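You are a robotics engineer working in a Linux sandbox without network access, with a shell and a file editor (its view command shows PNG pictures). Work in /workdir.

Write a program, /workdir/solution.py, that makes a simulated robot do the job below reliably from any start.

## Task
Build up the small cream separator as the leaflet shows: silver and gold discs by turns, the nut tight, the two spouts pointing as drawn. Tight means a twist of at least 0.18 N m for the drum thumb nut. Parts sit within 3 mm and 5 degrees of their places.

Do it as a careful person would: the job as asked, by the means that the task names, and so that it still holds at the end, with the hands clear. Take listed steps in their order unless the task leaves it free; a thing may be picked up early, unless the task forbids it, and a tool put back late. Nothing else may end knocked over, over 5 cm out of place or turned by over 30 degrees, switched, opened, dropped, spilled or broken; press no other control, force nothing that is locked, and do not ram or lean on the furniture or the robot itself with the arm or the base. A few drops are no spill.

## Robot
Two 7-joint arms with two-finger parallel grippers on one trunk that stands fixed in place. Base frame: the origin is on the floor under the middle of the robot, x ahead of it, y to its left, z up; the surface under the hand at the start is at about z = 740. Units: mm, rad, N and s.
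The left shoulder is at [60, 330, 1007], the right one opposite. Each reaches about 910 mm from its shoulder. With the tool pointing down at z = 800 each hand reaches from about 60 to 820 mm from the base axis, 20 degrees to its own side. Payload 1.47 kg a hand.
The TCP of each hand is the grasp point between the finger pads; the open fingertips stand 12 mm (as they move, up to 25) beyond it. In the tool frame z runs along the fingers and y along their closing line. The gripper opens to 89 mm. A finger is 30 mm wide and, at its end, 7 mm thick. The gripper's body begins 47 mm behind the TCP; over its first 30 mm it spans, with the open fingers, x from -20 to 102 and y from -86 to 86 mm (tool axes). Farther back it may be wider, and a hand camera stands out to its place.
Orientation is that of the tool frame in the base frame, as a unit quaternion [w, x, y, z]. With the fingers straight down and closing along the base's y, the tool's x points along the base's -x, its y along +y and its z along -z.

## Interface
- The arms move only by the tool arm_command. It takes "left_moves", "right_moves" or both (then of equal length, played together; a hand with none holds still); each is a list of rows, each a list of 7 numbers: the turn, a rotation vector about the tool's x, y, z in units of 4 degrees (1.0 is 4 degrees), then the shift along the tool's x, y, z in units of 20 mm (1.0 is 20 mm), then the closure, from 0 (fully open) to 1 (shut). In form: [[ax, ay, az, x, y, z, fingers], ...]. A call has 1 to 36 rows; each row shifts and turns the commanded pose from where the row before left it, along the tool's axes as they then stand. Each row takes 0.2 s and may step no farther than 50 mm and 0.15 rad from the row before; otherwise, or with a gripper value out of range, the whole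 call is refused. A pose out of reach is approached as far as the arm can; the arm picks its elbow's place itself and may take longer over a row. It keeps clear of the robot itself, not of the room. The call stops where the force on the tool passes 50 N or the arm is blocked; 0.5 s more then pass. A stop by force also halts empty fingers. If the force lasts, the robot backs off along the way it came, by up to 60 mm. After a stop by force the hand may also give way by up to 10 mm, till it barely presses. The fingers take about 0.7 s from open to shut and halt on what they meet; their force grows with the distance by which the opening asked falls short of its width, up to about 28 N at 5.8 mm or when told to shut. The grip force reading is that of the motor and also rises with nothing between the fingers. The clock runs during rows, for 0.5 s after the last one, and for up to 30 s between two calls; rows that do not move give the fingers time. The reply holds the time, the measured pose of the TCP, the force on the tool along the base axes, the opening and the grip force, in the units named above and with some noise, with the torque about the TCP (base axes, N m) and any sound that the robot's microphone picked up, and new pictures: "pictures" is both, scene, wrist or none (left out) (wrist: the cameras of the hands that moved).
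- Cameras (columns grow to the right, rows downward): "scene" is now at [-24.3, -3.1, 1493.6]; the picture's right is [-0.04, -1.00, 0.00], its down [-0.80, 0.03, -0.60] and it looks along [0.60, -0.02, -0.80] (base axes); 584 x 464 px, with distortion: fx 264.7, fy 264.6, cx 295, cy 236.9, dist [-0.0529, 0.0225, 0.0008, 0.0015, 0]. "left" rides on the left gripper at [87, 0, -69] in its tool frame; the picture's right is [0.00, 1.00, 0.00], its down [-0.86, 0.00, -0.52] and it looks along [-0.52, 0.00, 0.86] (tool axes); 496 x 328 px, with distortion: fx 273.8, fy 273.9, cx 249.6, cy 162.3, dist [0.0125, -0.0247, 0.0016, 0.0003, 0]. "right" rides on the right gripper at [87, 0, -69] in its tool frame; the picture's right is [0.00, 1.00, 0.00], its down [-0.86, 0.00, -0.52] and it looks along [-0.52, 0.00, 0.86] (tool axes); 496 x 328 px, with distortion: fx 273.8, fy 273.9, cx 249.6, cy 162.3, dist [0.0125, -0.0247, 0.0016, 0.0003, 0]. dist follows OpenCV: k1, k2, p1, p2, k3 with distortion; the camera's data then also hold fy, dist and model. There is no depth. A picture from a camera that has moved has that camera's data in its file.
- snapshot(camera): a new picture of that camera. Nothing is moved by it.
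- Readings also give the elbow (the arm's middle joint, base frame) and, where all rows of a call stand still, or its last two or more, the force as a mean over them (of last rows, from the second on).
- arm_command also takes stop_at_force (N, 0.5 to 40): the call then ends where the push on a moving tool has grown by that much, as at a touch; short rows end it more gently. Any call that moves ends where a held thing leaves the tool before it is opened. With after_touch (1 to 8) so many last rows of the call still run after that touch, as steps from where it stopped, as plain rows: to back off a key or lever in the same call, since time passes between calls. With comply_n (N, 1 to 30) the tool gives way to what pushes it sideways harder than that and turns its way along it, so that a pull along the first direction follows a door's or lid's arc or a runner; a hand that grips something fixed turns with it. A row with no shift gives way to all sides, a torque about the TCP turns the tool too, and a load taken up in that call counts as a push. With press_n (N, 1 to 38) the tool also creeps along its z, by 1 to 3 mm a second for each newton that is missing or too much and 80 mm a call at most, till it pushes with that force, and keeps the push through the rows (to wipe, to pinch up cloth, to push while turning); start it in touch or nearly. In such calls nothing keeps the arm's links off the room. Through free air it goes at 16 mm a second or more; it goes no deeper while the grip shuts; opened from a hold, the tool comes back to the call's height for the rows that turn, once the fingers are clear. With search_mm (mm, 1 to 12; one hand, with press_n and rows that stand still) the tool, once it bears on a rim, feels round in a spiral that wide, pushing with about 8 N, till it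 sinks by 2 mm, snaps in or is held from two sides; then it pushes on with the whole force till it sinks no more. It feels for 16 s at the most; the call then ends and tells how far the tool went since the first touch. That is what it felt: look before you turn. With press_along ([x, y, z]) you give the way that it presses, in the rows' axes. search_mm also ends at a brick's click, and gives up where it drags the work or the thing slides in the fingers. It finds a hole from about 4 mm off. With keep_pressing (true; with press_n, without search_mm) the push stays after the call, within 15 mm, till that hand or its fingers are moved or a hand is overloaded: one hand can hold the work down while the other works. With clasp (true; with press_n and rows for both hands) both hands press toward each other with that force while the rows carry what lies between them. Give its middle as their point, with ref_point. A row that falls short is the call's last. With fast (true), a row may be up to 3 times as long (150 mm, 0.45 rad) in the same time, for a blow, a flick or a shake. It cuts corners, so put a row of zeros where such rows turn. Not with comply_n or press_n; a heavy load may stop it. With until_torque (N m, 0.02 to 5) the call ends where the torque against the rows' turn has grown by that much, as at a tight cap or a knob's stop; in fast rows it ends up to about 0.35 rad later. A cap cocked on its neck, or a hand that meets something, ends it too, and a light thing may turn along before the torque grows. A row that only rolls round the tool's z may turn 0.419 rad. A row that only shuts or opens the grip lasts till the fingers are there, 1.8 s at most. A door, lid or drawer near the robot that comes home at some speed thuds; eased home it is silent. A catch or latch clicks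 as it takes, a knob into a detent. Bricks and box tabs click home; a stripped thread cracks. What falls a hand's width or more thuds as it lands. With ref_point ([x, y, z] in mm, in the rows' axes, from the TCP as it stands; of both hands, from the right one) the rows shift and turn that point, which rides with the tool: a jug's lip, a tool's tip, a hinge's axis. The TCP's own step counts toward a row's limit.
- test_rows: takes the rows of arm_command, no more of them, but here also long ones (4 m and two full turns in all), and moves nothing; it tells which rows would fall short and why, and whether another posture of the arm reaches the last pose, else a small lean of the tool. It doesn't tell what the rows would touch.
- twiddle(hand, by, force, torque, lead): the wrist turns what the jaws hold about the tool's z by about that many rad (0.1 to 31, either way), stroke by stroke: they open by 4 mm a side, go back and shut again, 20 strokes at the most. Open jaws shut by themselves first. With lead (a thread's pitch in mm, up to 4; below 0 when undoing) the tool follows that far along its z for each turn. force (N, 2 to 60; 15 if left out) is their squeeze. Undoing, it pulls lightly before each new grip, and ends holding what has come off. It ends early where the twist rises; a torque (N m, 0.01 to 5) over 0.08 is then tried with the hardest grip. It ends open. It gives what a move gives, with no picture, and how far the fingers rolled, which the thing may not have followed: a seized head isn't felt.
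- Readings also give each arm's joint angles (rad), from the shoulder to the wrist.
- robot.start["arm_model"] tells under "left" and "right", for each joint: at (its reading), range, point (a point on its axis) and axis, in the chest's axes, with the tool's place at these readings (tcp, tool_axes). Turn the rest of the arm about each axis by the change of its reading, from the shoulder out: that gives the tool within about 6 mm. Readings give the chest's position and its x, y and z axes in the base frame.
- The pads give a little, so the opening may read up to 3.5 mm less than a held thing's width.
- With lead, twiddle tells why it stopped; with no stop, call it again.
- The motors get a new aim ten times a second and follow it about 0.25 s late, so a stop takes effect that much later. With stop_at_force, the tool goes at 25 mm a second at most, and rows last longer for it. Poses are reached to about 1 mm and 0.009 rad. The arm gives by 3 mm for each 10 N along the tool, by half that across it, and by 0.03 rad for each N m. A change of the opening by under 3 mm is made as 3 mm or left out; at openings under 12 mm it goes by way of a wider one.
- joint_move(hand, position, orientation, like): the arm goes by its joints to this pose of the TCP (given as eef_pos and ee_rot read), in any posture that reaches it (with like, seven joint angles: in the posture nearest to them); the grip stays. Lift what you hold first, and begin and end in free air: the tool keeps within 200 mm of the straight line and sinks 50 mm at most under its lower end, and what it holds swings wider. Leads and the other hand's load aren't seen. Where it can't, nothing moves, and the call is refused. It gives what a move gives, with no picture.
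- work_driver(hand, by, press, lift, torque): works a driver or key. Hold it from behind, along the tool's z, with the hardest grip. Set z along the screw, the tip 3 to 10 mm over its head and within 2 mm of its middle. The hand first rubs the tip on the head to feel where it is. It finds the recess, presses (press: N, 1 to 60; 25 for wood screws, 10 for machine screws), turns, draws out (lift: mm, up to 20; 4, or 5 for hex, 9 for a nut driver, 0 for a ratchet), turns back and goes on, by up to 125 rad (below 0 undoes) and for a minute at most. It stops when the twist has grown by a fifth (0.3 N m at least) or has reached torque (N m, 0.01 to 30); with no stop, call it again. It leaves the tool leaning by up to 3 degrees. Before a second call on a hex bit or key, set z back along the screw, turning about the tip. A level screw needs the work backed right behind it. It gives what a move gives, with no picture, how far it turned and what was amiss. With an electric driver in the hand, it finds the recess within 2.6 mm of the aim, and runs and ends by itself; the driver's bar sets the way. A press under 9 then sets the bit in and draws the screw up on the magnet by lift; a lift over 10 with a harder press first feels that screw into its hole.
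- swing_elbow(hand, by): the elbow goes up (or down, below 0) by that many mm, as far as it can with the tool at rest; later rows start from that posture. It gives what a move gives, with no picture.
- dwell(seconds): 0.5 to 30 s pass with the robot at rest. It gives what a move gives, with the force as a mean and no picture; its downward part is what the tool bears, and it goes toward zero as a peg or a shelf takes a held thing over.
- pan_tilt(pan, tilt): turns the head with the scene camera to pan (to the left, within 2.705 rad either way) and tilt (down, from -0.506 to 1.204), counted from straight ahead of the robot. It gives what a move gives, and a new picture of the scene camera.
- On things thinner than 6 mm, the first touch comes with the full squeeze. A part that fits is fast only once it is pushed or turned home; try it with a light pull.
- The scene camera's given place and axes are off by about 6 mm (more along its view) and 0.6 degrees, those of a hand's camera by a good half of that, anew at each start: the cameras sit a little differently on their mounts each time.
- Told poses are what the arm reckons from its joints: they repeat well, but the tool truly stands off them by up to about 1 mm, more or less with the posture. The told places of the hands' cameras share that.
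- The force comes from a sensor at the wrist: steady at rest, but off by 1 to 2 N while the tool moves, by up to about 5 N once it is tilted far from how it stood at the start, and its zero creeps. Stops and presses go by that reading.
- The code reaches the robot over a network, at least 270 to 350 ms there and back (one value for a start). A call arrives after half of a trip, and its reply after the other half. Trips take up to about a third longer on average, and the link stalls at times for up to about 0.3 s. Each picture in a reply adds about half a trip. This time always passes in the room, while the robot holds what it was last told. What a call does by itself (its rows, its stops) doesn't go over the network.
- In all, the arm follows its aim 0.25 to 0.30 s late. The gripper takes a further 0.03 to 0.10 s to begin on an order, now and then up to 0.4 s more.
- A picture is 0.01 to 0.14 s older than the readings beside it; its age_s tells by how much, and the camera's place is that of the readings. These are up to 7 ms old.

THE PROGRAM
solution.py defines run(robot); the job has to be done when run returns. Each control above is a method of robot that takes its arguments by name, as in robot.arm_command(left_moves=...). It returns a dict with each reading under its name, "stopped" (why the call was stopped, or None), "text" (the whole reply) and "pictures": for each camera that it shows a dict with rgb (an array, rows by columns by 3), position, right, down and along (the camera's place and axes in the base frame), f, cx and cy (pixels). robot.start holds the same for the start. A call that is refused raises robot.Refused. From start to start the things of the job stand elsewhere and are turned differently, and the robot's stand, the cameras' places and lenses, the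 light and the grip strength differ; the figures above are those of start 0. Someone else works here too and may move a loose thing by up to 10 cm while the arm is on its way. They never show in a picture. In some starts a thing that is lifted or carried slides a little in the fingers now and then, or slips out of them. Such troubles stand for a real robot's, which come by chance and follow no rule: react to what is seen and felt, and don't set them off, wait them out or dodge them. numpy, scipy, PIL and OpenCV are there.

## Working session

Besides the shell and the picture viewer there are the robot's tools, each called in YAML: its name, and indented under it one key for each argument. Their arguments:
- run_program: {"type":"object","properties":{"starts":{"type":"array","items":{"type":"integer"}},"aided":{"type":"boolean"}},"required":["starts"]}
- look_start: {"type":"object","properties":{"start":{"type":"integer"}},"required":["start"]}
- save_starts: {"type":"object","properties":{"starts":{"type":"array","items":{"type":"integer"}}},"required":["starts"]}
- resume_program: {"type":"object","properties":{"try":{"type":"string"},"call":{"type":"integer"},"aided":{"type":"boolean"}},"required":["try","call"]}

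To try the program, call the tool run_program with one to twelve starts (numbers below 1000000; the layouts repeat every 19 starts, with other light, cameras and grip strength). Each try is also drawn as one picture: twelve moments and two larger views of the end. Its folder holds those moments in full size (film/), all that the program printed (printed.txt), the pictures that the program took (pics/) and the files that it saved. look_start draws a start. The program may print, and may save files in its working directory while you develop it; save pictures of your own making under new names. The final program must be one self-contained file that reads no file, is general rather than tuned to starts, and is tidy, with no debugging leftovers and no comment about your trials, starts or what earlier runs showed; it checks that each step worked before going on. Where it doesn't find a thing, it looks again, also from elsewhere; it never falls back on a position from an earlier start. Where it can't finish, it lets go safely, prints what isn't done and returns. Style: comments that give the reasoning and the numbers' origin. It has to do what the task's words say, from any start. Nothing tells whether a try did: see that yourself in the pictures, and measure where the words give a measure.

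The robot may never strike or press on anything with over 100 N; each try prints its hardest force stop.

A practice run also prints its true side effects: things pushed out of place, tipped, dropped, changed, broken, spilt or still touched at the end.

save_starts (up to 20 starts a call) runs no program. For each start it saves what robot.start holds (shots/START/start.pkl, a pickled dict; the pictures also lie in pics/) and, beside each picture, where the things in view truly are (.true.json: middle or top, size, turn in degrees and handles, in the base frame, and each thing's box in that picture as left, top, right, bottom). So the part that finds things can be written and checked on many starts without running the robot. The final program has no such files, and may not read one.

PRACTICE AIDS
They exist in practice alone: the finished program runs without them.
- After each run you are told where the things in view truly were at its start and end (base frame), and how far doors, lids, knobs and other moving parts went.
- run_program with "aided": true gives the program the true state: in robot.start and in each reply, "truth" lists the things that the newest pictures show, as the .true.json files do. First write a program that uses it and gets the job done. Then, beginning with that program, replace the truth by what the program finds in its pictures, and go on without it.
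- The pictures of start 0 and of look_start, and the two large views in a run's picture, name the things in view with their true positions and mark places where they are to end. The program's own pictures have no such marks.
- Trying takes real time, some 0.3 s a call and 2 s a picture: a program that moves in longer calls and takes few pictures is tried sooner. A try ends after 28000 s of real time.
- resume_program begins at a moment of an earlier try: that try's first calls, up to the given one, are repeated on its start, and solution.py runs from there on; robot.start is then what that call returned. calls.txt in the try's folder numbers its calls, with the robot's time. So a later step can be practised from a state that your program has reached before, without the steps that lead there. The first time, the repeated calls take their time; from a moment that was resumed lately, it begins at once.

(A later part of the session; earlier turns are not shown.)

```bash
cd /workdir; sed -n 1,420p solution.py
```

```text
"""Builds up the small cream separator as its leaflet shows.

The head camera finds the stand and the leaflet. Each hand's camera is then
calibrated on the stand, and finds the parts by fitting their circular edges.
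Each part is looked at before it is taken, while it is held and once it is in
place. A part that was moved or has slipped is searched for and taken anew.

Lengths are in mm and angles in degrees, in the base frame, unless told otherwise.
"""
from itertools import product

import cv2
import numpy as np
from scipy import ndimage
from scipy.spatial.transform import Rotation

# The height of the work surface, as the task gives it.
TABLE = 740.0
UP = np.array([0.0, 0.0, 1.0])


class Trouble(Exception):
    """A step did not work."""


def wrap(angle, period=360.0):
    return (angle + period / 2) % period - period / 2


def toward(angle):
    """The level unit vector at this compass angle (degrees from +x to +y)."""
    angle = np.radians(angle)
    return np.stack([np.cos(angle), np.sin(angle), 0 * angle], -1)


def turned(points, angles):
    """These points turned about the vertical by each of the angles: one row of points for each."""
    x, y, z = np.asarray(points, float).T[..., None]
    return x * toward(angles)[:, None] + y * toward(angles + 90)[:, None] + z * UP


def bearing(vector):
    return np.degrees(np.arctan2(vector[..., 1], vector[..., 0]))


def unit(vector):
    return vector / np.maximum(np.linalg.norm(vector, axis=-1, keepdims=True), 1e-9)


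def tool_axes(pose):
    """Tool axes as columns, for poses (x, y, z, heading, lean, roll).

    At zero angles the fingers point down and the camera side faces +x. A lean
    swings the fingers toward the camera side, about their closing line, so the
    pads stay upright; the heading then turns all of it about the vertical.
    """
    angles = np.asarray(pose, float)[..., 3:] * [1, -1, 1]
    return Rotation.from_euler("ZYX", angles, degrees=True).as_matrix() * [1, -1, -1]


def pose_of(point, axes, near):
    """The pose with these tool axes, its heading within half a turn of `near`."""
    heading, lean, roll = Rotation.from_matrix(axes * [1, -1, -1]).as_euler("ZYX", degrees=True)
    return np.r_[point, near + wrap(heading - near), -lean, roll]


def raised(pose, by):
    return pose + [0, 0, by, 0, 0, 0]


def finger_reach(gap):
    """How far the fingertips stand beyond the TCP: they swing on 52 mm links."""
    return np.sqrt(52.0 ** 2 - (gap / 2 - 10) ** 2) - 26.7


class Shape:
    """A turned part: its section, and the circles where it shows a crisp edge.

    All are in (radius, height over the foot), measured in close pictures. The
    `lower` circles show well only from close by or from the side, and those
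    `under` it only from below.
    """

    CELL = 0.5

    def __init__(self, sections, circles, lower=(), under=()):
        corners = np.concatenate(sections)
        self.radius, self.height = corners.max(0)
        # The wide parts stand on one another's rims, the others are inside them.
        self.wide = self.radius > 50
        self.circles, self.lower, self.under = list(circles), list(lower), list(under)
        self.solid = np.zeros((int(self.height / self.CELL) + 3, int(self.radius / self.CELL) + 3), np.uint8)
        for section in sections:
            cv2.fillPoly(self.solid, [np.round(np.array(section) / self.CELL).astype(np.int32)], 1)
        self.hull = turned(np.insert(corners, 1, 0, axis=1), np.arange(0, 360, 15.0)).reshape(-1, 3)
        # Cylinders (radius, top) that cover the part; steps of up to 4 mm in height stand in for a cone.
        columns = np.nonzero(self.solid.any(0))[0][::-1]
        tops = np.array([np.nonzero(self.solid[:, column:].any(1))[0][-1] * self.CELL for column in columns])
        last = np.nonzero(np.diff(np.r_[tops // 4, -1]))[0]
        self.steps = np.c_[columns[np.r_[0, last[:-1] + 1]] * self.CELL, tops[last]]

    def contains(self, local):
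        row = np.round(local[..., 2] / self.CELL).astype(int)
        column = np.round(np.hypot(local[..., 0], local[..., 1]) / self.CELL).astype(int)
        rows, columns = self.solid.shape
        return (row >= 0) & (self.solid[np.clip(row, 0, rows - 1), np.minimum(column, columns - 1)] > 0)

    def outline(self, eye, spacing):
        """Points about `spacing` mm apart on the circles that show from this eye, their tangents and circle numbers."""
        circles = self.circles + (self.lower if np.linalg.norm(eye) < 165 or unit(eye)[2] < 0.55 else [])
        points, tangents, numbers = [], [], []
        for number, (radius, height) in enumerate(circles + (self.under if eye[2] < 0 else [])):
            count = int(np.clip(2 * np.pi * radius / spacing, 16, 120))
            angles = (np.arange(count) + 0.5) * 360.0 / count
            points.append(radius * toward(angles) + height * UP)
            tangents.append(toward(angles + 90))
            numbers.append(np.full(count, number))
        return np.concatenate(points), np.concatenate(tangents), np.concatenate(numbers)

    def skin(self):
        """Points spread over the faces that look up."""
        radii = np.linspace(0, self.radius - 1.5, 12)[2:]
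        columns = self.solid[:, np.round(radii / self.CELL).astype(int)]
        tops = (columns * np.arange(len(columns))[:, None]).max(0) * self.CELL
        points = radii[:, None, None] * toward(np.arange(0, 360, 15.0)) + tops[:, None, None] * UP
        return points[columns.any(0)].reshape(-1, 3)


def ring(inner, outer, low, high):
    return [(inner, low), (outer, low), (outer, high), (inner, high)]


def spout(bore):
    return Shape([ring(53.3, 56.6, 8, 38), ring(bore, 53.3, 0, 9), ring(bore, bore + 3.1, 0, 20)],
                 [(56.6, 38), (53.3, 38), (bore + 3.1, 20), (bore, 20)], [(56.6, 8), (bore, 0)])


DISC = Shape([[(7.5, 15), (12.5, 15), (27, 0), (28, 0), (28, 1.5), (13, 16.5), (7.5, 16.5)]],
             [(28, 1.5), (13, 16.5), (7.5, 16.5)], under=[(13, 11.5), (8, 13)])
SHAPES = {
    "stand": Shape([ring(53.8, 57.8, 88, 112),
                    [(0, 0), (44, 0), (36, 25), (36, 60), (57.8, 78), (57.8, 90), (0, 90)],
                    ring(0, 14.8, 88, 95), ring(0, 4.5, 93, 105)],
                   [(57.8, 112), (53.8, 112), (14.8, 95)]),
    "tank": Shape([[(0, 0), (53.3, 0), (57, 11), (82.2, 40), (82.2, 94.5), (79.2, 94.5), (79.2, 41), (54, 13), (0, 13)],
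                   ring(0, 5.5, 10, 86), ring(0, 11.8, 86, 107)],
                  [(82.2, 94.5), (79.2, 94.5), (11.8, 107)], [(53.3, 0)]),
    "milk": spout(37.4),
    "cream": spout(31.5),
    "chamber": Shape([ring(53.3, 56.6, 8, 45), ring(4.7, 53.3, 0, 19), ring(27.7, 30.8, 19, 27)],
                     [(56.6, 45), (53.3, 45), (30.8, 27), (27.7, 27), (4.7, 19)], [(56.6, 8), (4.7, 0)]),
    "hood": Shape([[(31, 0), (33.8, 0), (33.8, 31.5), (16, 49), (16, 59.5), (7.5, 59.5), (7.5, 50), (31, 30)]],
                  [(33.8, 31.5), (16, 59.5), (7.5, 59.5)], [(33.8, 0), (31, 0), (16, 49)]),
    "base": Shape([[(0, 0), (33.8, 0), (33.8, 7), (24, 7.4), (13, 19), (13, 21), (7, 21), (7, 67),
                    (6, 68.5), (6, 77), (5.1, 77.8), (0, 77.8)]],
                  [(33.8, 7), (24, 7.4), (13, 21), (5.1, 77.8)], [(33.8, 0)]),
    "top": Shape([[(7.5, 15), (12.5, 15), (27.3, 0), (28.3, 0), (28.3, 1.5), (13, 17), (11.2, 17),
                   (11.2, 26.8), (7.5, 26.8)]],
                 [(28.3, 1.5), (11.2, 26.8), (7.5, 26.8)], under=[(13, 11.5), (8, 13)]),
    "silver": DISC,
    "gold": DISC,
    "float": Shape([ring(0, 24.6, 0, 10), ring(0, 6.7, 10, 24)], [(24.6, 10), (6.7, 24)], [(24.6, 0)]),
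    "nut": Shape([ring(6, 13.1, 0, 13)], [(13.1, 13), (6, 13)], [(13.1, 0), (6, 0)]),
}
NAMES = {"base": "drum base", "silver": "silver disc", "gold": "gold disc", "top": "top disc", "hood": "drum hood",
         "nut": "thumb nut", "milk": "milk spout", "cream": "cream spout", "chamber": "float chamber",
         "float": "float", "tank": "milk tank"}

# Hue (degrees), least saturation and least brightness of the coloured parts; the others are grey or white.
TINTS = {"stand": (-15, 16, 0.3, 0.15), "cream": (28, 65, 0.42, 0.15), "gold": (31, 65, 0.45, 0.25),
         "nut": (24, 68, 0.3, 0.2), "top": (200, 240, 0.25, 0.15), "float": (10, 28, 0.52, 0.55),
         "chamber": (90, 170, 0.19, 0.15), "mat": (65, 175, 0.11, 0.1)}


def tinted(kind, rgb):
    """Which pixels have the colour of this kind of part, or of the mat."""
    hue, saturation, value = np.moveaxis(cv2.cvtColor(rgb / np.float32(255), cv2.COLOR_RGB2HSV), -1, 0)
    if kind not in TINTS:
        return (saturation < 0.36) & (value > 0.2) & ~(tinted("mat", rgb) & (value < 0.56))
    low, high, vivid, bright = TINTS[kind]
    return ((hue - low) % 360 < high - low) & (saturation > vivid) & (value > bright)


class Body:
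    """A part at a place: the middle of its foot, its axes and, where it matters, its turn.

    Glare and blur make a part look up to 0.3 mm larger or smaller. That is its
    swell, which would otherwise be taken for a change of distance.
    """

    def __init__(self, kind, foot, axes=np.eye(3), yaw=None, swell=0.0):
        self.kind, self.shape = kind, SHAPES[kind]
        self.foot, self.axes, self.yaw, self.swell = np.array(foot, float), axes, yaw, swell
        self.merit = 0.0

    def shifted(self, step, pivot=0.0):
        """Moved by step[:3], and tipped by step[3:5] (rad, own x and y) about its axis point `pivot` mm up."""
        axes = self.axes @ Rotation.from_rotvec([step[3], step[4], 0]).as_matrix()
        return Body(self.kind, self.at(pivot) + step[:3] - pivot * axes[:, 2], axes, self.yaw, self.swell)

    def at(self, height):
        return self.foot + height * self.axes[:, 2]

    def middle(self):
        return self.at(self.shape.height / 2)

    def lowest(self):
        return self.world(self.shape.hull)[:, 2].min()

    def world(self, local):
        return local @ self.axes.T + self.foot

    def tip_angle(self):
        return np.degrees(np.arccos(np.clip(self.axes[2, 2], -1, 1)))

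    def hides(self, points, eye):
        """Which points lie behind this part. The first 2 mm are spared for its own edges."""
        local, way = (points - self.foot) @ self.axes, unit(eye - points) @ self.axes
        way[abs(way) < 1e-6] = 1e-6
        reach = self.shape.radius
        ends = (np.array([[-reach, -reach, 0], [reach, reach, self.shape.height]])[:, None] - local) / way
        enter, leave = np.maximum(ends.min(0).max(1), 2.0), ends.max(0).min(1)
        hidden = leave > enter
        if hidden.any():
            steps = enter[hidden, None] + np.arange(0, (leave - enter).max(), 1.5)
            hidden[hidden] = self.shape.contains(local[hidden, None] + way[hidden, None] * steps[..., None]).any(1)
        return hidden


class View:
    """A picture with its camera. `mount` corrects the told camera: shift and turn in its own axes."""

    def __init__(self, picture, mount=np.zeros(6), tool=None, gap=None):
        self.picture, self.tool, self.gap = picture, tool, gap
        self.rgb = np.asarray(picture["rgb"], np.float32)
        self.focal = np.array([picture["f"], picture.get("fy", picture["f"])])
        self.centre = np.array([picture["cx"], picture["cy"]])
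        self.dist = np.array(picture.get("dist", np.zeros(5)), float)
        left, _, right = np.linalg.svd(np.array([picture["right"], picture["down"], picture["along"]], float))
        self.told = left @ right
        self.remount(mount)
        self.clear, self.edge_field = self.finger_free(), None

    def remount(self, mount):
        self.eye = np.array(self.picture["position"], float) + mount[:3] @ self.told
        self.axes = Rotation.from_rotvec(mount[3:]).as_matrix().T @ self.told

    def project(self, points):
        local = (points - self.eye) @ self.axes.T
        flat = np.clip(local[..., :2] / np.maximum(local[..., 2:], 1.0), -1.6, 1.6)
        x, y = flat[..., 0], flat[..., 1]
        k1, k2, p1, p2, k3 = self.dist
        r2 = x * x + y * y
        gain = 1 + r2 * (k1 + r2 * (k2 + r2 * k3))
        bent = np.stack([x * gain + 2 * p1 * x * y + p2 * (r2 + 2 * x * x),
                         y * gain + p1 * (r2 + 2 * y * y) + 2 * p2 * x * y], -1)
        return bent * self.focal + self.centre

    def on_level(self, pixels, height):
        """Where the rays through these pixels meet the level plane at this height."""
        flat = ((np.asarray(pixels, float) - self.centre) / self.focal).reshape(-1, 1, 2)
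        flat = cv2.undistortPoints(flat, np.eye(3), self.dist).reshape(-1, 2)
        rays = np.c_[flat, np.ones(len(flat))] @ self.axes
        return self.eye + rays * ((height - self.eye[2]) / np.minimum(rays[:, 2], -1e-3))[:, None]

    def finger_free(self):
        """The pixels that neither the picture's border nor the hand's own fingers spoil."""
        clear = np.zeros(self.rgb.shape[:2], np.uint8)
        clear[3:-3, 3:-3] = 1
        if self.tool is not None:
            tip, axes = finger_reach(self.gap), tool_axes(self.tool)
            # Pad, back plate and link, each as (half width, inner y, outer y, from z, to z) and 1 mm oversize.
            for wide, inner, outer, low, high in ((16, -1, 8, 1, -40), (11, 0, 14, -9, -40), (16, -2, 20, -36, -62)):
                for side in (-1, 1):
                    box = np.array([(x, side * (self.gap / 2 + y), tip + z)
                                    for x in (-wide, wide) for y in (inner, outer) for z in (low, high)])
                    corners = np.round(self.project(box @ axes.T + self.tool[:3])).astype(np.int32)
                    cv2.fillConvexPoly(clear, cv2.convexHull(corners), 0)
        return clear

    def sample(self, image, pixels, method=cv2.INTER_LINEAR):
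        """The image's values at a two-dimensional array of pixel places; zero outside it."""
        return cv2.remap(image, pixels.astype(np.float32), None, method)

    def shows(self, points, blockers=()):
        seen = self.sample(self.clear, self.project(points)[None], cv2.INTER_NEAREST)[0] > 0
        for body in blockers:
            if seen.any():
                seen[seen] = ~body.hides(points[seen], self.eye)
        return seen

    def normals(self, points, tangents):
        along = unit(self.project(points + 0.1 * tangents) - self.project(points))
        return np.stack([along[..., 1], -along[..., 0]], -1)

    def edges(self, points, tangents, window):
        """The colour edge within `window` pixels across each curve point: place, normal, strength."""
        pixels, normals = self.project(points), self.normals(points, tangents)
        offsets = np.arange(-window - 1.5, window + 1.51, 0.25)
        strip = self.sample(self.rgb, pixels[:, None] + normals[:, None] * offsets[:, None], cv2.INTER_CUBIC)
        slope = 4 * np.linalg.norm(ndimage.gaussian_filter1d(strip, 2, axis=1, order=1, mode="nearest"), axis=2)
        before, here, after = slope[:, :-2], slope[:, 1:-1], slope[:, 2:]
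        # A near weak edge beats a far strong one, as most parts have edges a few pixels apart.
        merit = np.where((here > before) & (here >= after) & (abs(offsets[1:-1]) <= window),
                         np.sqrt(here) * np.exp(-(offsets[1:-1] / window) ** 2), 0)
        pick = np.arange(len(points)), merit.argmax(1)
        bend = np.minimum(before[pick] - 2 * here[pick] + after[pick], -1e-6)
        offset = offsets[1:-1][pick[1]] + 0.125 * np.clip((before[pick] - after[pick]) / bend, -2, 2)
        return pixels + normals * offset[:, None], normals, np.where(merit[pick] > 0, here[pick], 0)

    def alignment(self, points, tangents, shifts=np.zeros((1, 3))):
        """For each shift of these curve points: 1 on a strong edge that runs their way, -1 across one."""
        if self.edge_field is None:
            self.edge_field = edge_field(self.rgb)
        x, y = self.normals(points, tangents).T
        found = self.sample(self.edge_field, self.project(points + shifts[:, None]))
        return found[..., 0] * (x * x - y * y) + found[..., 1] * 2 * x * y

    def scale(self, point):
        """Millimetres per pixel at this point."""
        return np.linalg.norm(point - self.eye) / self.focal[0]


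def edge_field(rgb, blur=0.8):
    """Doubling the angle makes light-to-dark and dark-to-light edges alike; 4 levels a pixel count half."""
    smooth = cv2.GaussianBlur(rgb, (0, 0), blur)
    across, down = cv2.Sobel(smooth, -1, 1, 0, scale=1 / 8), cv2.Sobel(smooth, -1, 0, 1, scale=1 / 8)
    xx, yy, xy = (product @ np.ones(3, np.float32) for product in (across * across, down * down, across * down))
    size = np.sqrt(xx + yy)
    return np.dstack([xx - yy, 2 * xy]) / ((size + 4.0) * (size + 1e-3))[..., None]


FIXED = 1e-4
STANDING = (2, 2, 0.5, FIXED, FIXED, 0.3)
TIPPED = (2, 2, 1, 0.04, 0.04, 0.1)


def solve(misses, values, spread, scale):
    """Two rounds of robust Gauss-Newton; `spread` is how far each value is expected to be from zero."""
    for _ in range(2):
        miss = misses(values)
        slopes = np.stack([misses(values + 1e-3 * probe) - miss for probe in np.diag(spread)], 1) * 1e3
        weights = 1 / (1 + (miss / scale) ** 2)
        normal = slopes.T @ (slopes * weights[:, None]) + np.eye(len(values))
        values = values - spread * np.linalg.solve(normal, slopes.T @ (miss * weights) + values / spread)
    return values


def visible_outline(view, body, blockers=()):
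    """The outline points that this view shows (own axes), their tangents, circles and share of the whole."""
    spacing = 3 * view.scale(body.at(body.shape.height))
    points, tangents, numbers = body.shape.outline((view.eye - body.foot) @ body.axes, spacing)
    seen = view.shows(body.world(points), [body, *blockers])
    points = points + body.swell * np.cross(tangents, UP)
    return points[seen], tangents[seen], numbers[seen], seen.sum() / (numbers < len(body.shape.circles)).sum()


def grid(reach, step):
    """Level shifts within `reach` mm."""
    line = np.arange(-np.ceil(reach / step), np.ceil(reach / step) + 1) * step
    shifts = np.stack(np.meshgrid(line, line, [0.0]), -1).reshape(-1, 3)
    return shifts[np.linalg.norm(shifts, axis=1) <= reach + step / 2]


def match(view, body, blockers=()):
    """The share of the visible outline that lies within 0.8 pixels of an edge running its way."""
    points, tangents, numbers, share = visible_outline(view, body, blockers)
    if share < 0.15:
        return 0.0
    points, tangents = body.world(points), tangents @ body.axes.T
    found, normals, strength = view.edges(points, tangents, 1.5)
    hit = ((strength > 3) & (abs(((found - view.project(points)) * normals).sum(1)) < 0.8)
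           & (view.alignment(points, tangents)[0] > 0.15))
    counts = np.bincount(numbers)
    weights = np.minimum(counts, 12)
    return float((np.bincount(numbers, hit) / np.maximum(counts, 1) * weights).sum() / weights.sum())


def sighted(view, body, window, blockers=()):
    """The visible outline points, their outward directions, the edges found near them and their weighted normals."""
    points, tangents, _, _ = visible_outline(view, body, blockers)
    if len(points) < 12:
        return None
    found, normals, strength = view.edges(body.world(points), tangents @ body.axes.T, window)
    return points, np.cross(tangents, UP), found, normals * (strength / (strength + 6))[:, None]


def fit(views, body, spread, blockers=(), pivot=0.0, windows=(2.0, 1.4, 1.2)):
    """Refine a body's place on the pictures' edges. `spread`: the doubt in x, y, z, both tips (rad) and swell."""
    def placed(step):
        moved = body.shifted(step, pivot)
        moved.swell += step[5]
        return moved

    step = np.zeros(6)
    for window in windows:
        sights = [(view, *sight) for view in views if (sight := sighted(view, placed(step), window, blockers))]

        def misses(trial, swell=step[5]):
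            moved = placed(trial)
            return np.concatenate([((view.project(moved.world(points + (trial[5] - swell) * outward)) - found)
                                    * normals).sum(1) for view, points, outward, found, normals in sights])

        if sights:
            step = solve(misses, step, np.array(spread), window / 4)
    return placed(step)


def locate(view, body, shifts, spread, blockers=(), tries=3, pivot=0.0):
    """Try these shifts of a body, refine the best few that lie well apart, and keep the one that matches best."""
    points, tangents, _, _ = visible_outline(view, body, blockers)
    best = body.shifted(np.zeros(5))
    if len(points) < 12:
        return best
    thinned = slice(None, None, 1 + len(points) // 160)
    votes = view.alignment(body.world(points[thinned]), tangents[thinned] @ body.axes.T, shifts).mean(1)
    for _ in range(tries):
        shift = shifts[votes.argmax()]
        found = fit([view], body.shifted(np.r_[shift, 0, 0]), spread, blockers, pivot=pivot)
        found.merit = match(view, found, blockers)
```

```bash
cd /workdir/dev; cat build.py; cat sm.sh; cat dry.py | head -80
```

```text
# build.py [inject=P] [state=RUN:start:call] [count=N] [tries=N]
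import sys,glob,ast,pickle
o=dict(a.split('=') for a in sys.argv[1:])
src=''.join(open(f).read() for f in sorted(glob.glob('/workdir/dev/p[0-9]_*.py')))
if 'final' in o:
    import re
    src=''.join(l for l in src.splitlines(True) if not re.match(r'\s*(if .*: )?(dbg\(|TAG\[0\])',l))
    assert 'dbg' not in src and 'TAG' not in src
    ast.parse(src); open('/workdir/solution.py','w').write(src); sys.exit()
cfg=f"INJECT = {o.get('inject',0)}\nCOUNT = {o.get('count',20)}\nTRIES = {o.get('tries','TRIES')}\n"
cfg+=f"PREP = {[[p.split(',')[0],*map(int,p.split(',')[1:])] for p in o['prep'].split(';')] if 'prep' in o else []}\n"
if 'state' in o:
    import numpy as np
    r,s,c=o['state'].split(':'); d=glob.glob(f'/workdir/runs/{int(r):03d}_start{s}*')[0]
    S=pickle.load(open(d+'/states.pkl','rb'))
    def plain(v): return {k:plain(x) for k,x in v.items()} if isinstance(v,dict) else [plain(x) for x in v] if isinstance(v,(list,tuple)) else v.tolist() if hasattr(v,'tolist') else v
    if int(c) not in S: print('calls with state',list(S)); sys.exit(1)
    cfg+=f"STATE = {plain(S[int(c)])!r}\n"
src+=open('/workdir/dev/hook.py').read().replace('#CONFIG\n',cfg)
if 'exp' in o: src+=open('/workdir/dev/'+o['exp']).read()
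ast.parse(src); open('/workdir/solution.py','w').write(src)
#!/bin/sh
# summary of troubles in a run
for d in /workdir/runs/$1*; do echo "== $(basename $d)"; grep -E "TROUBLE|INJECT|measure |SHORT|no look|stays|touch |felt|GAVE|Traceback|rolled \[|=====" $d/dbg.txt | sed -E 's/ +/ /g; s/===== (\w+) (\w)\w+ \[ ?([-0-9]+)\.[0-9]* ([-0-9]+).*/=\1:\2(\3,\4)/; s/stopped short \(stopped in row ([0-9]+).*left the tool.*/SLIP \1/; s/\.([0-9])[0-9]/.\1/g; s/TROUBLE the/!!/' | awk '/\] =/{p=$0; if(f)print; f=0; next} {if(p!=""&&!q[p]++ && !seen[p])print p; print; f=1}' | uniq | cut -c1-150; done
from core import *
import sys,time
def setup(s):
    job=Job(FakeRobot(s)); room=job.room
    B=true_bodies(s); room.stack=[B[-1]]; room.loose=B[:-1]
    discs=[b for b in room.loose if b.kind=='silver']
    for b in discs[1::2]: b.kind='gold'
    for b in room.loose:
        if b.kind not in PERIODS: b.yaw=None
    room.leaflet=find_leaflet(View(job.link.robot.start['pictures']['scene']))
    room.pegs=[b.foot for b in room.loose if b.foot[2]>750]; job.ground=[b.foot for b in room.loose]
    for h in job.hands: h.aim=h.home()
    return job
def play(job,t):
    room=job.room; h=t.hand; grip=GRIPS[t.body.kind]
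    r1=room.route(h,h.home(),raised(t.pick,LOOK_RISE),grip.opening)
    h.hold(t.body,t.pick); room.loose.remove(t.body)
    t0=time.time(); r2=room.route(h,raised(t.pick,30),raised(t.place,t.lift),grip.width,h.load); h.load=None
    return f"{t.body.kind[:3]}:{h.name[0]}"+(f"{r2[0][2]-t.pick[2]:.0f}{'' if len(r2)==5 else 'S'}/{time.time()-t0:.1f}" if r2 else '')+('' if r1 else '!R1')+('' if r2 else '!R2')
if __name__=='__main__':
  for s in map(int,sys.argv[1:]):
    job=setup(s); room=job.room; out=[]; t0=time.time()
    for kind,seat in STEPS:
        t=job.plan(kind,seat)
        if np.linalg.norm(t.target.foot[:2]-room.stack[0].foot[:2])>20:
            out.append(play(job,t)+f'>{t.target.foot[:2]}'); room.loose.append(Body(kind,t.target.foot,yaw=None if t.body.yaw is None else t.body.yaw+t.place[3]-t.pick[3])); t=job.plan(kind,seat)
        out.append(play(job,t))
        room.stack.append(job.target(None,kind,seat))
    print(s,' '.join(out),f'{time.time()-t0:.0f}s',flush=True)
```

```bash
cd /workdir; sed -n 420,860p solution.py
```

```text
        found.merit = match(view, found, blockers)
        best = max(best, found, key=lambda one: one.merit)
        votes[np.linalg.norm(shifts - shift, axis=1) < 2.5] = -1
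        if best.merit > 0.85 or votes.max() < 0:
            break
    return best


def calibrate(views, stand):
    """The camera's true seat on the hand, and the stand's place, from several views of the stand.

    The seat is off by some 4 mm and 0.4 degrees. Each view may also be off by
    0.3 mm of its own, because the tool stands a little off its told pose.
    """
    guesses = []
    for view in views:
        depths = np.arange(-12, 12.1, 2)[:, None, None] * unit(stand.at(105) - view.eye)
        guesses.append(locate(view, stand, (grid(14, 1.2) + depths).reshape(-1, 3), (2, 2, 2, FIXED, FIXED, FIXED)))
    spread = np.r_[[4.0] * 3, [0.007] * 3, 30, 30, 1.0, [0.3] * 3 * len(views)]
    values = np.zeros(len(spread))

    def placed(trial):
        for view in views:
            view.remount(trial[:6])
        return [stand.shifted(np.r_[trial[6:9] + own, 0, 0]) for own in trial[9:].reshape(-1, 3)]

    for scale in (5.0, 1.0, 0.4, 0.4):
        sights = [sighted(view, guess, 1.5) for view, guess in zip(views, guesses)]
        if None in sights:
            break

        def misses(trial):
            return np.concatenate([((view.project(body.world(points)) - found) * normals).sum(1)
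                                   for view, body, (points, _, found, normals) in zip(views, placed(trial), sights)])

        values = solve(misses, values, spread, scale)
        guesses = placed(values)
    quality = min(match(view, guess) for view, guess in zip(views, guesses))
    return values[:6], stand.shifted(np.r_[values[6:9], 0, 0]), quality


def colouring(view, body, blockers=()):
    """The share of the body's visible faces that has its colour."""
    points = body.world(body.shape.skin())
    points = points[view.shows(points, [body, *blockers] if body.tip_angle() < 20 else blockers)]
    if len(points) < 15:
        return 0.0
    return float(tinted(body.kind, view.sample(view.rgb, view.project(points)[None])).mean())


class Plan:
    """A picture redrawn as a plan of a level plane, where every level circle is round."""

    def __init__(self, view, low, high):
        self.view = view
        self.cell = max(1.3 * view.scale(np.r_[np.clip(view.eye[:2], low, high), TABLE]), 1.2)
        self.places = np.stack(np.meshgrid(*(np.arange(a, b, self.cell) for a, b in zip(low, high))), -1)
        self.levels, self.rings = {}, {}

    def level(self, height):
        """Colours and edge directions on the plane at this height, to the nearest 2 mm."""
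        height = 2 * round(height / 2)
        if height not in self.levels:
            pixels = self.view.project(np.dstack([self.places, np.full(self.places.shape[:2], height)]))
            rgb = self.view.sample(self.view.rgb, pixels)
            clear = self.view.sample(self.view.clear, pixels, cv2.INTER_NEAREST)[..., None]
            self.levels[height] = rgb * clear, edge_field(rgb, 0.6) * clear
        return self.levels[height]

    def offsets(self, radius):
        line = np.arange(-int(radius / self.cell) - 2, int(radius / self.cell) + 3) * self.cell
        x, y = np.meshgrid(line.astype(np.float32), line.astype(np.float32))
        return np.hypot(x, y), np.arctan2(y, x)

    @staticmethod
    def gather(image, kernel):
        return cv2.filter2D(np.ascontiguousarray(image, np.float32), -1, kernel, borderType=cv2.BORDER_CONSTANT)

    def ring_votes(self, radius, height):
        """For each place, how much of a circle round it lies on edges that run its way."""
        if (radius, height) not in self.rings:
            distance, angle = self.offsets(radius)
            band = np.maximum(1 - abs(distance - radius) / self.cell, 0)
            field = self.level(height)[1] / band.sum()
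            self.rings[radius, height] = (self.gather(field[..., 0], band * np.cos(2 * angle))
                                          + self.gather(field[..., 1], band * np.sin(2 * angle)))
        return self.rings[radius, height]

    def candidates(self, kind, floor, count):
        """The likeliest places for a part of this kind that stands at the height `floor`."""
        shape = SHAPES[kind]
        radius, height = shape.circles[0]
        distance = self.offsets(radius)[0]
        band = ((distance < radius) & (distance > 0.6 * radius)).astype(np.float32)
        colour = self.gather(tinted(kind, self.level(floor + height)[0]), band / band.sum())
        if colour.max() < 0.25:
            return []
        votes = np.mean([self.ring_votes(radius, floor + height) for radius, height in shape.circles], 0)
        votes = votes * np.minimum(colour, 0.6)
        peaks = (votes == ndimage.maximum_filter(votes, int(16 / self.cell) + 1)) & (votes > 0.1)
        order = np.argsort(-votes[peaks])[:count]
        return [Body(kind, np.r_[place, floor]) for place in self.places[peaks][order]]


# The heights of the peg board, of a disc that rests on its peg's shoulder, and of the floor of the stand's cup.
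BOARD, PEG_SHOULDER, CUP = TABLE + 12, TABLE + 22, TABLE + 90
ON_PEGS = ("silver", "gold", "top")
# The leaflet's steps, each with the height over the table at which the part's foot comes to rest.
STEPS = [("base", 95.0), ("silver", 105.5), ("gold", 110.3), ("silver", 115.0), ("gold", 119.8), ("silver", 124.5),
         ("top", 129.3), ("hood", 103.0), ("nut", 163.0), ("milk", 104.0), ("cream", 134.0), ("chamber", 164.0),
         ("float", 183.0), ("tank", 201.0)]
# The leaflet's top view draws the spouts at these angles from the crank.
TROUGHS = {"milk": 135.0, "cream": -135.0}
PERIODS = {"base": 90.0, "milk": 360.0, "cream": 360.0}


def detect(view, kinds, low=(150, -850), high=(1100, 650)):
    """The upright parts of these kinds that a picture shows in an area, each with its merit."""
    rows, columns = view.clear.shape
    corners = view.on_level([(0, 0), (columns, 0), (0, rows), (columns, rows)], TABLE)[:, :2]
    low, high = np.maximum(low, corners.min(0) - 40), np.minimum(high, corners.max(0) + 40)
    if (high - low).min() < 20:
        return []
    plan, found = Plan(view, low, high), []
    for kind in kinds:
        for floor in (PEG_SHOULDER, TABLE) if kind in ON_PEGS else (TABLE,):
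            for guess in plan.candidates(kind, floor, 5 if kind in ON_PEGS + ("nut",) else 2):
                wide = guess.shape.wide
                body = locate(view, guess, grid(9 if wide else 2, 1.0), STANDING, tries=1 + 2 * wide)
                body.merit *= min(1.0, colouring(view, body) / 0.75) * min(1.0, 0.5 + visible_outline(view, body)[3])
                if body.merit > 0.4:
                    body.swell = 0.0
                    found.append(body)
    return found


def attitudes(count):
    """Axes for a part: upright, upside down, and spread evenly in between along a golden-angle spiral."""
    tips = np.arccos(np.linspace(1, -1, count))
    return Rotation.from_euler("ZY", np.c_[2.4 * np.arange(count), tips]).as_matrix()


def strays(view, kind, known, floor):
    """Points over this floor with a patch of this kind's colour and size that no known body explains."""
    shape, mask = SHAPES[kind], (tinted(kind, view.rgb) * view.clear).astype(np.float32)
    level = floor + min(shape.radius, shape.height) / 2
    hulls = [body.world(body.shape.hull) for body in known if body.kind != "stand"]
    for x, y, radius, top in (cylinder for body in known for cylinder in appendages(body)):
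        band = turned([(radius, 0, top), (radius, 0, top - 20)], np.arange(0, 360, 30.0))
        hulls.append(band.reshape(-1, 3) + [x, y, 0])
    explained = np.zeros(mask.shape, bool)
    for hull in hulls:
        if ((hull - view.eye) @ view.axes[2]).min() > 60:
            cover = np.zeros(mask.shape, np.uint8)
            cv2.fillConvexPoly(cover, cv2.convexHull(np.round(view.project(hull)).astype(np.int32)), 1)
            if (mask * cover).sum() > 0.3 * cover.sum():
                explained |= cover > 0
    mask[explained] = 0
    size = shape.radius / view.scale(view.on_level(view.centre, level)[0])
    patches = cv2.GaussianBlur(mask, (0, 0), 0.5 * size) - 0.8 * cv2.GaussianBlur(mask, (0, 0), 1.2 * size)
    peaks = (patches == ndimage.maximum_filter(patches, int(1.5 * size))) & (patches > 0.17)
    if not peaks.any():
        return []
    return view.on_level(np.argwhere(peaks)[np.argsort(-patches[peaks]), ::-1], level)


def tumbled(view, kind, point, floor, blockers):
    """The best few fits of a part that lies anyhow on this floor near a point. Attitudes are tried 8 degrees apart."""
    shape, scale, voted = SHAPES[kind], view.scale(point), []
    shifts, ray = grid(0.45 * shape.radius + 4, 1.5 * scale), unit(view.eye - point)
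    for axes in attitudes(650):
        body = Body(kind, point - shape.height / 2 * axes[:, 2], axes)
        body.foot += (floor + 3 - body.lowest()) / ray[2] * ray
        points, tangents, _, _ = visible_outline(view, body)
        if len(points) > 20:
            thinned = slice(None, None, 1 + len(points) // 90)
            votes = view.alignment(body.world(points[thinned]), tangents[thinned] @ axes.T, shifts).mean(1)
            body.foot += shifts[votes.argmax()]
            voted.append((votes.max(), body))
    found = []
    for _, body in sorted(voted, key=lambda pair: -pair[0]):
        if len(found) < 8 and all(body.axes[:, 2] @ other.axes[:, 2] < 0.95 for other in found):
            found.append(body)
    return sorted((judged([view], body, blockers) for body in found), key=lambda body: -body.merit)[:4]


def judged(views, body, blockers):
    """The body fitted to these pictures in any attitude, with its merit by edges and colour."""
    body = fit(views, body, (2, 2, 2, 0.08, 0.08, 0.1), blockers, body.shape.height / 2, (3.0, 2.0, 1.4, 1.2))
    body.merit = np.mean([match(view, body, blockers) * min(1.0, colouring(view, body, blockers) / 0.6)
                          for view in views])
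    return body


def triangulate(views, guess, floor, blockers):
    """The part near a guess that suits all these pictures: each one's fits slide along its sight to suit the others."""
    best = judged(views, guess, blockers)
    for view in views:
        point = (best if best.merit > 0.45 else guess).middle()
        for body in tumbled(view, guess.kind, point, floor, blockers):
            shifts, votes = np.arange(-25.0, 50)[:, None] * unit(view.eye - body.middle()), 0
            for other in views:
                points, tangents, _, _ = visible_outline(other, body, blockers)
                if len(points) > 12:
                    votes = votes + other.alignment(body.world(points), tangents @ body.axes.T, shifts).mean(1)
            body = judged(views, body.shifted(np.r_[shifts[np.argmax(votes)], 0, 0]), blockers)
            best = max(best, body, key=lambda one: one.merit)
    return best


def appendages(body):
    """Upright cylinders (x, y, radius, top) over a spout's trough, or the stand's plate corners, hub and handle."""
    if body.yaw is None or body.kind == "base":
        return np.zeros((0, 4))
    parts = [(x, y, 26, 13) for x in (-33, 33) for y in (-43, 43)]
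    parts += [(x, 0, 17, 82) for x in (66, 84)] + [(x, 0, 15, 35) for x in (108, 122, 136)]
    parts = np.array([(x, 0, 13, 24) for x in range(62, 118, 11)] if body.kind in TROUGHS else parts, float)
    middles = body.foot + turned(parts[:, :3] * [1, 1, 0], np.array([body.yaw]))[0]
    return np.c_[middles[:, :2], parts[:, 2], body.foot[2] + parts[:, 3]]


def footprint(body):
    """Upright cylinders (x, y, radius, top) that cover a part."""
    foot, shape = body.foot, body.shape
    if body.tip_angle() > 10:
        hull, middle = body.world(shape.hull), body.middle()[:2]
        return np.array([(*middle, np.linalg.norm(hull[:, :2] - middle, axis=1).max(), hull[:, 2].max())])
    return np.vstack([[(*foot[:2], radius, foot[2] + top) for radius, top in shape.steps], appendages(body)])


def overlap(one, other):
    """Whether two standing parts would take up the same room."""
    a, b = footprint(one)[:, None], footprint(other)
    return bool((np.linalg.norm(a[..., :2] - b[:, :2], axis=2) < a[..., 2] + b[:, 2] - 6).any())


def trough_direction(view, body):
    """Where a spout's trough points, or None if not most of it shows.

    The trough is 22 mm wide and reaches out to 123 mm; its top falls from 24 to
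    18 mm. Its colour finds it, and its long top edges then give the direction.
    """
    def strip(angles, across, below):
        way, side = toward(angles)[:, None, None], toward(angles + 90)[:, None, None]
        out = np.arange(66.0, 119, 4)[:, None]
        local = out * way + np.array(across)[:, None, None] * side + (30.2 - 0.1 * out - below) * UP
        return (body.foot + local @ Rotation.align_vectors([body.axes[:, 2]], [UP])[0].as_matrix().T).reshape(-1, 3)

    def coloured(points):
        seen = view.shows(points, [body])
        return (tinted(body.kind, view.sample(view.rgb, view.project(points)[None]))[0] & seen).reshape(len(angles), -1)

    angles = np.arange(0.0, 360, 2)
    flanks = coloured(strip(angles, (-22, 22), 4)).mean(1)
    shares = coloured(strip(angles, (-9, -3, 3, 9), 4)).mean(1) - 0.8 * flanks
    if shares.max() < 0.6:
        return None
    angles = angles[shares.argmax()] + np.arange(-5, 5.1, 0.25)
    points = strip(angles, (-11.2, -8, 8, 11.2), 0)
    tangents = np.repeat(toward(angles) - 0.1 * UP, len(points) // len(angles), axis=0)
    votes = (view.alignment(points, tangents)[0] * view.shows(points, [body])).reshape(len(angles), -1)
    return wrap(angles[ndimage.gaussian_filter1d(votes.mean(1), 3).argmax()])


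def crank_direction(views, stand):
    """Where the crank points: the foot plate's edges (108 by 128 mm) give the line, the black hub the end."""
    angles, line = np.arange(0, 360, 0.5), np.linspace(-0.9, 0.9, 12)
    plate = [(54 * end, 64 * along, 8) for end in (-1, 1) for along in line]
    plate += [(54 * along, 64 * end, 8) for end in (-1, 1) for along in line]
    edges = stand.foot + turned(plate, angles).reshape(-1, 3)
    tangents = turned([(0, 1, 0)] * 24 + [(1, 0, 0)] * 24, angles).reshape(-1, 3)
    hub = stand.foot + turned([(x, y, 76) for x in (72, 82, 92) for y in (-7, 0, 7)], angles).reshape(-1, 3)
    votes = np.zeros(len(angles))
    for view in views:
        dark = (view.sample(view.rgb, view.project(hub)[None])[0].max(1) < 75) & view.shows(hub)
        straight = np.concatenate([view.alignment(points, way)[0] * view.shows(points, [stand])
                                   for points, way in zip(np.split(edges, 4), np.split(tangents, 4))])
        dark = ndimage.uniform_filter1d(dark.reshape(len(angles), -1).mean(1), 60, mode="wrap")
        votes += straight.reshape(len(angles), -1).mean(1) + 0.3 * dark
    return wrap(angles[ndimage.gaussian_filter1d(votes, 2, mode="wrap").argmax()])


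def socket_direction(view, base, blockers=()):
    """The turn of the drum base's square socket, and how plainly it shows.

    Four red marks on the side of the flange stand over the socket's flats.
    """
    angles = np.arange(0.0, 360, 1)
    points = base.world(turned([(34.3, 0, height) for height in (1.5, 3, 4.5)], angles).reshape(-1, 3))
    red, green, _ = view.sample(view.rgb, view.project(points)[None])[0].T
    facing = (unit(view.eye - points) * unit((points - base.foot) * [1, 1, 0])).sum(1) > 0.12
    seen = (facing & view.shows(points, blockers)).reshape(360, -1).all(1)
    redness = ((red - green) / (red + green + 30)).reshape(360, -1).mean(1)
    peaks = ndimage.gaussian_filter1d(redness, 1.5, mode="wrap") - ndimage.median_filter(redness, 25, mode="wrap")
    peaks = (peaks * seen).reshape(4, 90).sum(0)
    return float(peaks.argmax()), peaks.max()


def find_leaflet(view):
    """The middle of the leaflet's lower edge and the direction in which it leans back, or None.

    It is an A3 sheet that leans by 27 degrees: paper inside its outline, mat below and beside it.
    """
    hue, saturation, value = np.moveaxis(cv2.cvtColor(view.rgb / 255, cv2.COLOR_RGB2HSV), -1, 0)
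    mat = (hue > 70) & (hue < 190) & (saturation > 0.12)
    if not mat.any():
        return None
    bright = value > 1.4 * np.median(value[mat & (saturation >= np.median(saturation[mat]))])
    paper, mat = bright & (saturation < 0.35), mat & ~bright
    maps = [cv2.GaussianBlur(mask.astype(np.float32), (0, 0), 1.0) for mask in (paper, mat)]

    def sheet(pairs):
        return [(0.454 * up, along, 0.891 * up) for along, up in pairs]

    row = np.linspace(-195, 195, 14)
    inside = sheet([(along, 10) for along in row] + [(end * 202, up) for end in (-1, 1) for up in (25, 60, 95, 130)])
    outside = [(-14, along, 0) for along in row] + sheet([(end * 224, up) for end in (-1, 1) for up in (5, 20, 35, 50)])
    best = (0.0, np.array([750.0, -100.0, TABLE]), 0.0)
    for reach, step, swing, turn in ((480, 12, 40, 4), (15, 3, 5, 1)):
        places = best[1] + grid(reach, step)
        for angle in best[2] + np.arange(-swing, swing + 1, turn):
            both = [view.sample(image, view.project(places[:, None] + turned(points, np.array([angle]))))
                    for image, points in zip(maps, (inside, outside))]
            votes = (both[0] * both[1]).mean(1)
            if votes.max() > best[0]:
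                best = (votes.max(), places[votes.argmax()], angle)
    return best[1:] if best[0] > 0.35 else None


# The widest opening, and the hand camera's place and line of sight in tool axes, as the task gives them.
OPEN = 89.0
CAMERA = np.array([87.0, 0.0, -69.0])
SIGHT = np.array([-0.518, 0.0, 0.8555])
FINGER_BALLS = 6


def between(way, step, turn):
    """Poses along the legs of `way`, at most `step` mm and `turn` degrees apart, without the first."""
    poses = []
    for start, end in zip(way[:-1], way[1:]):
        change = end - start
        count = int(np.ceil(max(np.linalg.norm(change[:3]) / step, abs(change[3:]).sum() / turn, 1e-6)))
        poses.extend(start + change * (k + 1) / count for k in range(count))
    return np.array(poses)


def hand_balls(gap):
    """Balls (x, y, z, radius in tool axes) that cover the hand; the first FINGER_BALLS are its fingers."""
    tip, half = finger_reach(gap), gap / 2
    pairs = [(10, half + 3.5, tip - 5, 6), (-10, half + 3.5, tip - 5, 6), (0, half + 6, tip - 22, 15),
             (0, half + 8, tip - 45, 14), (0, 40 + 0.42 * gap, -45 - 0.27 * gap, 13),
             (0, 27, -72, 29), (0, 18, -115, 38), (-48, 7, -88, 11), (-48, 7, -107, 11), (0, 46, -168, 12),
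             (93, 6, -83, 23)]
    singles = [(0, 0, -72, 28), (0, 0, -160, 44), (0, 0, -205, 45), (0, 0, -250, 52), (60, 0, -105, 10)]
    return np.array([(x, side * y, z, r) for x, y, z, r in pairs for side in (-1, 1)] + singles, float)


class Hand:
    """One arm: where it can go, and the calls that move it."""

    def __init__(self, link, name):
        self.link, self.name = link, name
        self.side = 1 if name == "left" else -1
        start = link.robot.start
        self.shoulder = (np.array(start["chest position"], float)
                         + np.array(start["arm_model"][name]["point"][0]) @ np.array(start["chest axes"]))
        self.mount = np.zeros(6)
        self.opening, self.load, self.transfer = OPEN, None, None
        self.aim = self.pose()

    def read(self, what):
        return np.array(self.link.last[f"{self.name}_{what}"], float)

    def pose(self):
        point = self.read("eef_pos")
        axes = Rotation.from_quat(np.roll(self.read("ee_rot"), -1)).as_matrix()
        return pose_of(point, axes, self.outward(point) + self.side * np.degrees(self.read("joint angles")[6]))

    def gap(self):
        return float(self.read("finger_gap"))

    def outward(self, point):
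        """The heading straight away from the shoulder, where the last joint is in mid range."""
        return bearing(point[..., :3] - self.shoulder)

    def posture(self, poses):
        """Wrist, elbow, the wrist's bend and the last joint's turn, with the elbow up.

        From arm_model: the wrist lies 247 mm behind the TCP and 76 mm off the
        tool's axis, the upper arm is 298 mm long, the forearm 351 mm, and the
        forearm's own axis dips by 12.75 degrees from that line.
        """
        axes = tool_axes(poses)
        along, behind = axes[..., 2], poses[:, :3] - 247 * axes[..., 2]
        forearm = unit(behind - self.shoulder)
        for _ in range(3):
            across = forearm - along * (forearm * along).sum(1, keepdims=True)
            wrists = behind - 76 * unit(across)
            span = wrists - self.shoulder
            length = np.clip(np.linalg.norm(span, axis=1), 100, 648)
            dip = (np.arcsin(unit(span)[:, 2])
                   - np.arccos((length ** 2 + 351 ** 2 - 298 ** 2) / (2 * 351 * length)))[:, None]
            level = toward(bearing(span))
            elbows = wrists - 351 * (level * np.cos(dip) + UP * np.sin(dip))
            forearm = level * np.cos(dip - 0.2225) + UP * np.sin(dip - 0.2225)
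        bend = np.arctan2((forearm * unit(across)).sum(1), (forearm * along).sum(1))
        turn = np.arccos(np.clip((unit(across) * axes[..., 0]).sum(1), -1, 1))
        return wrists, elbows, np.degrees(bend), np.degrees(turn)

    def slack(self, poses, bent=14.5):
        """How many mm of reach are left; negative where a pose is not to be used.

        Shoulder to wrist spans 180 to 648 mm and the last joint 175 degrees each
        way. The ends are shunned, and so are the trunk, the other shoulder and the
        far side of the table, where the other arm waits. A straight wrist may flip
        over, so it has to stay `bent` by some degrees; None lets it pass through.
        """
        wrists, _, bend, turn = self.posture(poses)
        span = np.linalg.norm(wrists - self.shoulder, axis=1)
        middles, radii = self.balls(poses, 60)
        trunk = np.hypot(middles[..., 0], np.maximum(abs(middles[..., 1]) - 150, 0)) - radii
        other = np.linalg.norm(middles - self.shoulder * [1, -1, 1], axis=2) - radii
        limits = [640 - span, span - 235, 3 * (150 - abs(poses[:, 3] - self.outward(poses))),
                  380 + self.side * poses[:, 1], trunk[:, :-3].min(1) - 80, other.min(1) - 130]
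        if bent is not None:
            limits += [3 * (150 - turn), 3.4 * (bend - bent), 3 * (135 - bend)]
        return np.minimum.reduce(limits)

    def balls(self, poses, gap):
        """Middles and radii of balls that cover the hand and the forearm."""
        local = hand_balls(gap)
        middles = poses[:, None, :3] + np.einsum("nij,kj->nki", tool_axes(poses), local[:, :3])
        wrists, elbows = self.posture(poses)[:2]
        forearm = wrists[:, None] + (elbows - wrists)[:, None] * np.array([0, 0.2, 0.4, 0.6])[:, None]
        return np.concatenate([middles, forearm], 1), np.r_[local[:, 3], np.full(4, 55.0)]

    def command(self, poses, **options):
        """Send rows through these poses. True if nothing stopped them or kept them short."""
        closure = float(np.clip(1 - self.opening / OPEN, 0, 1))
        chain = np.vstack([self.aim, poses])
        axes = tool_axes(chain)
```

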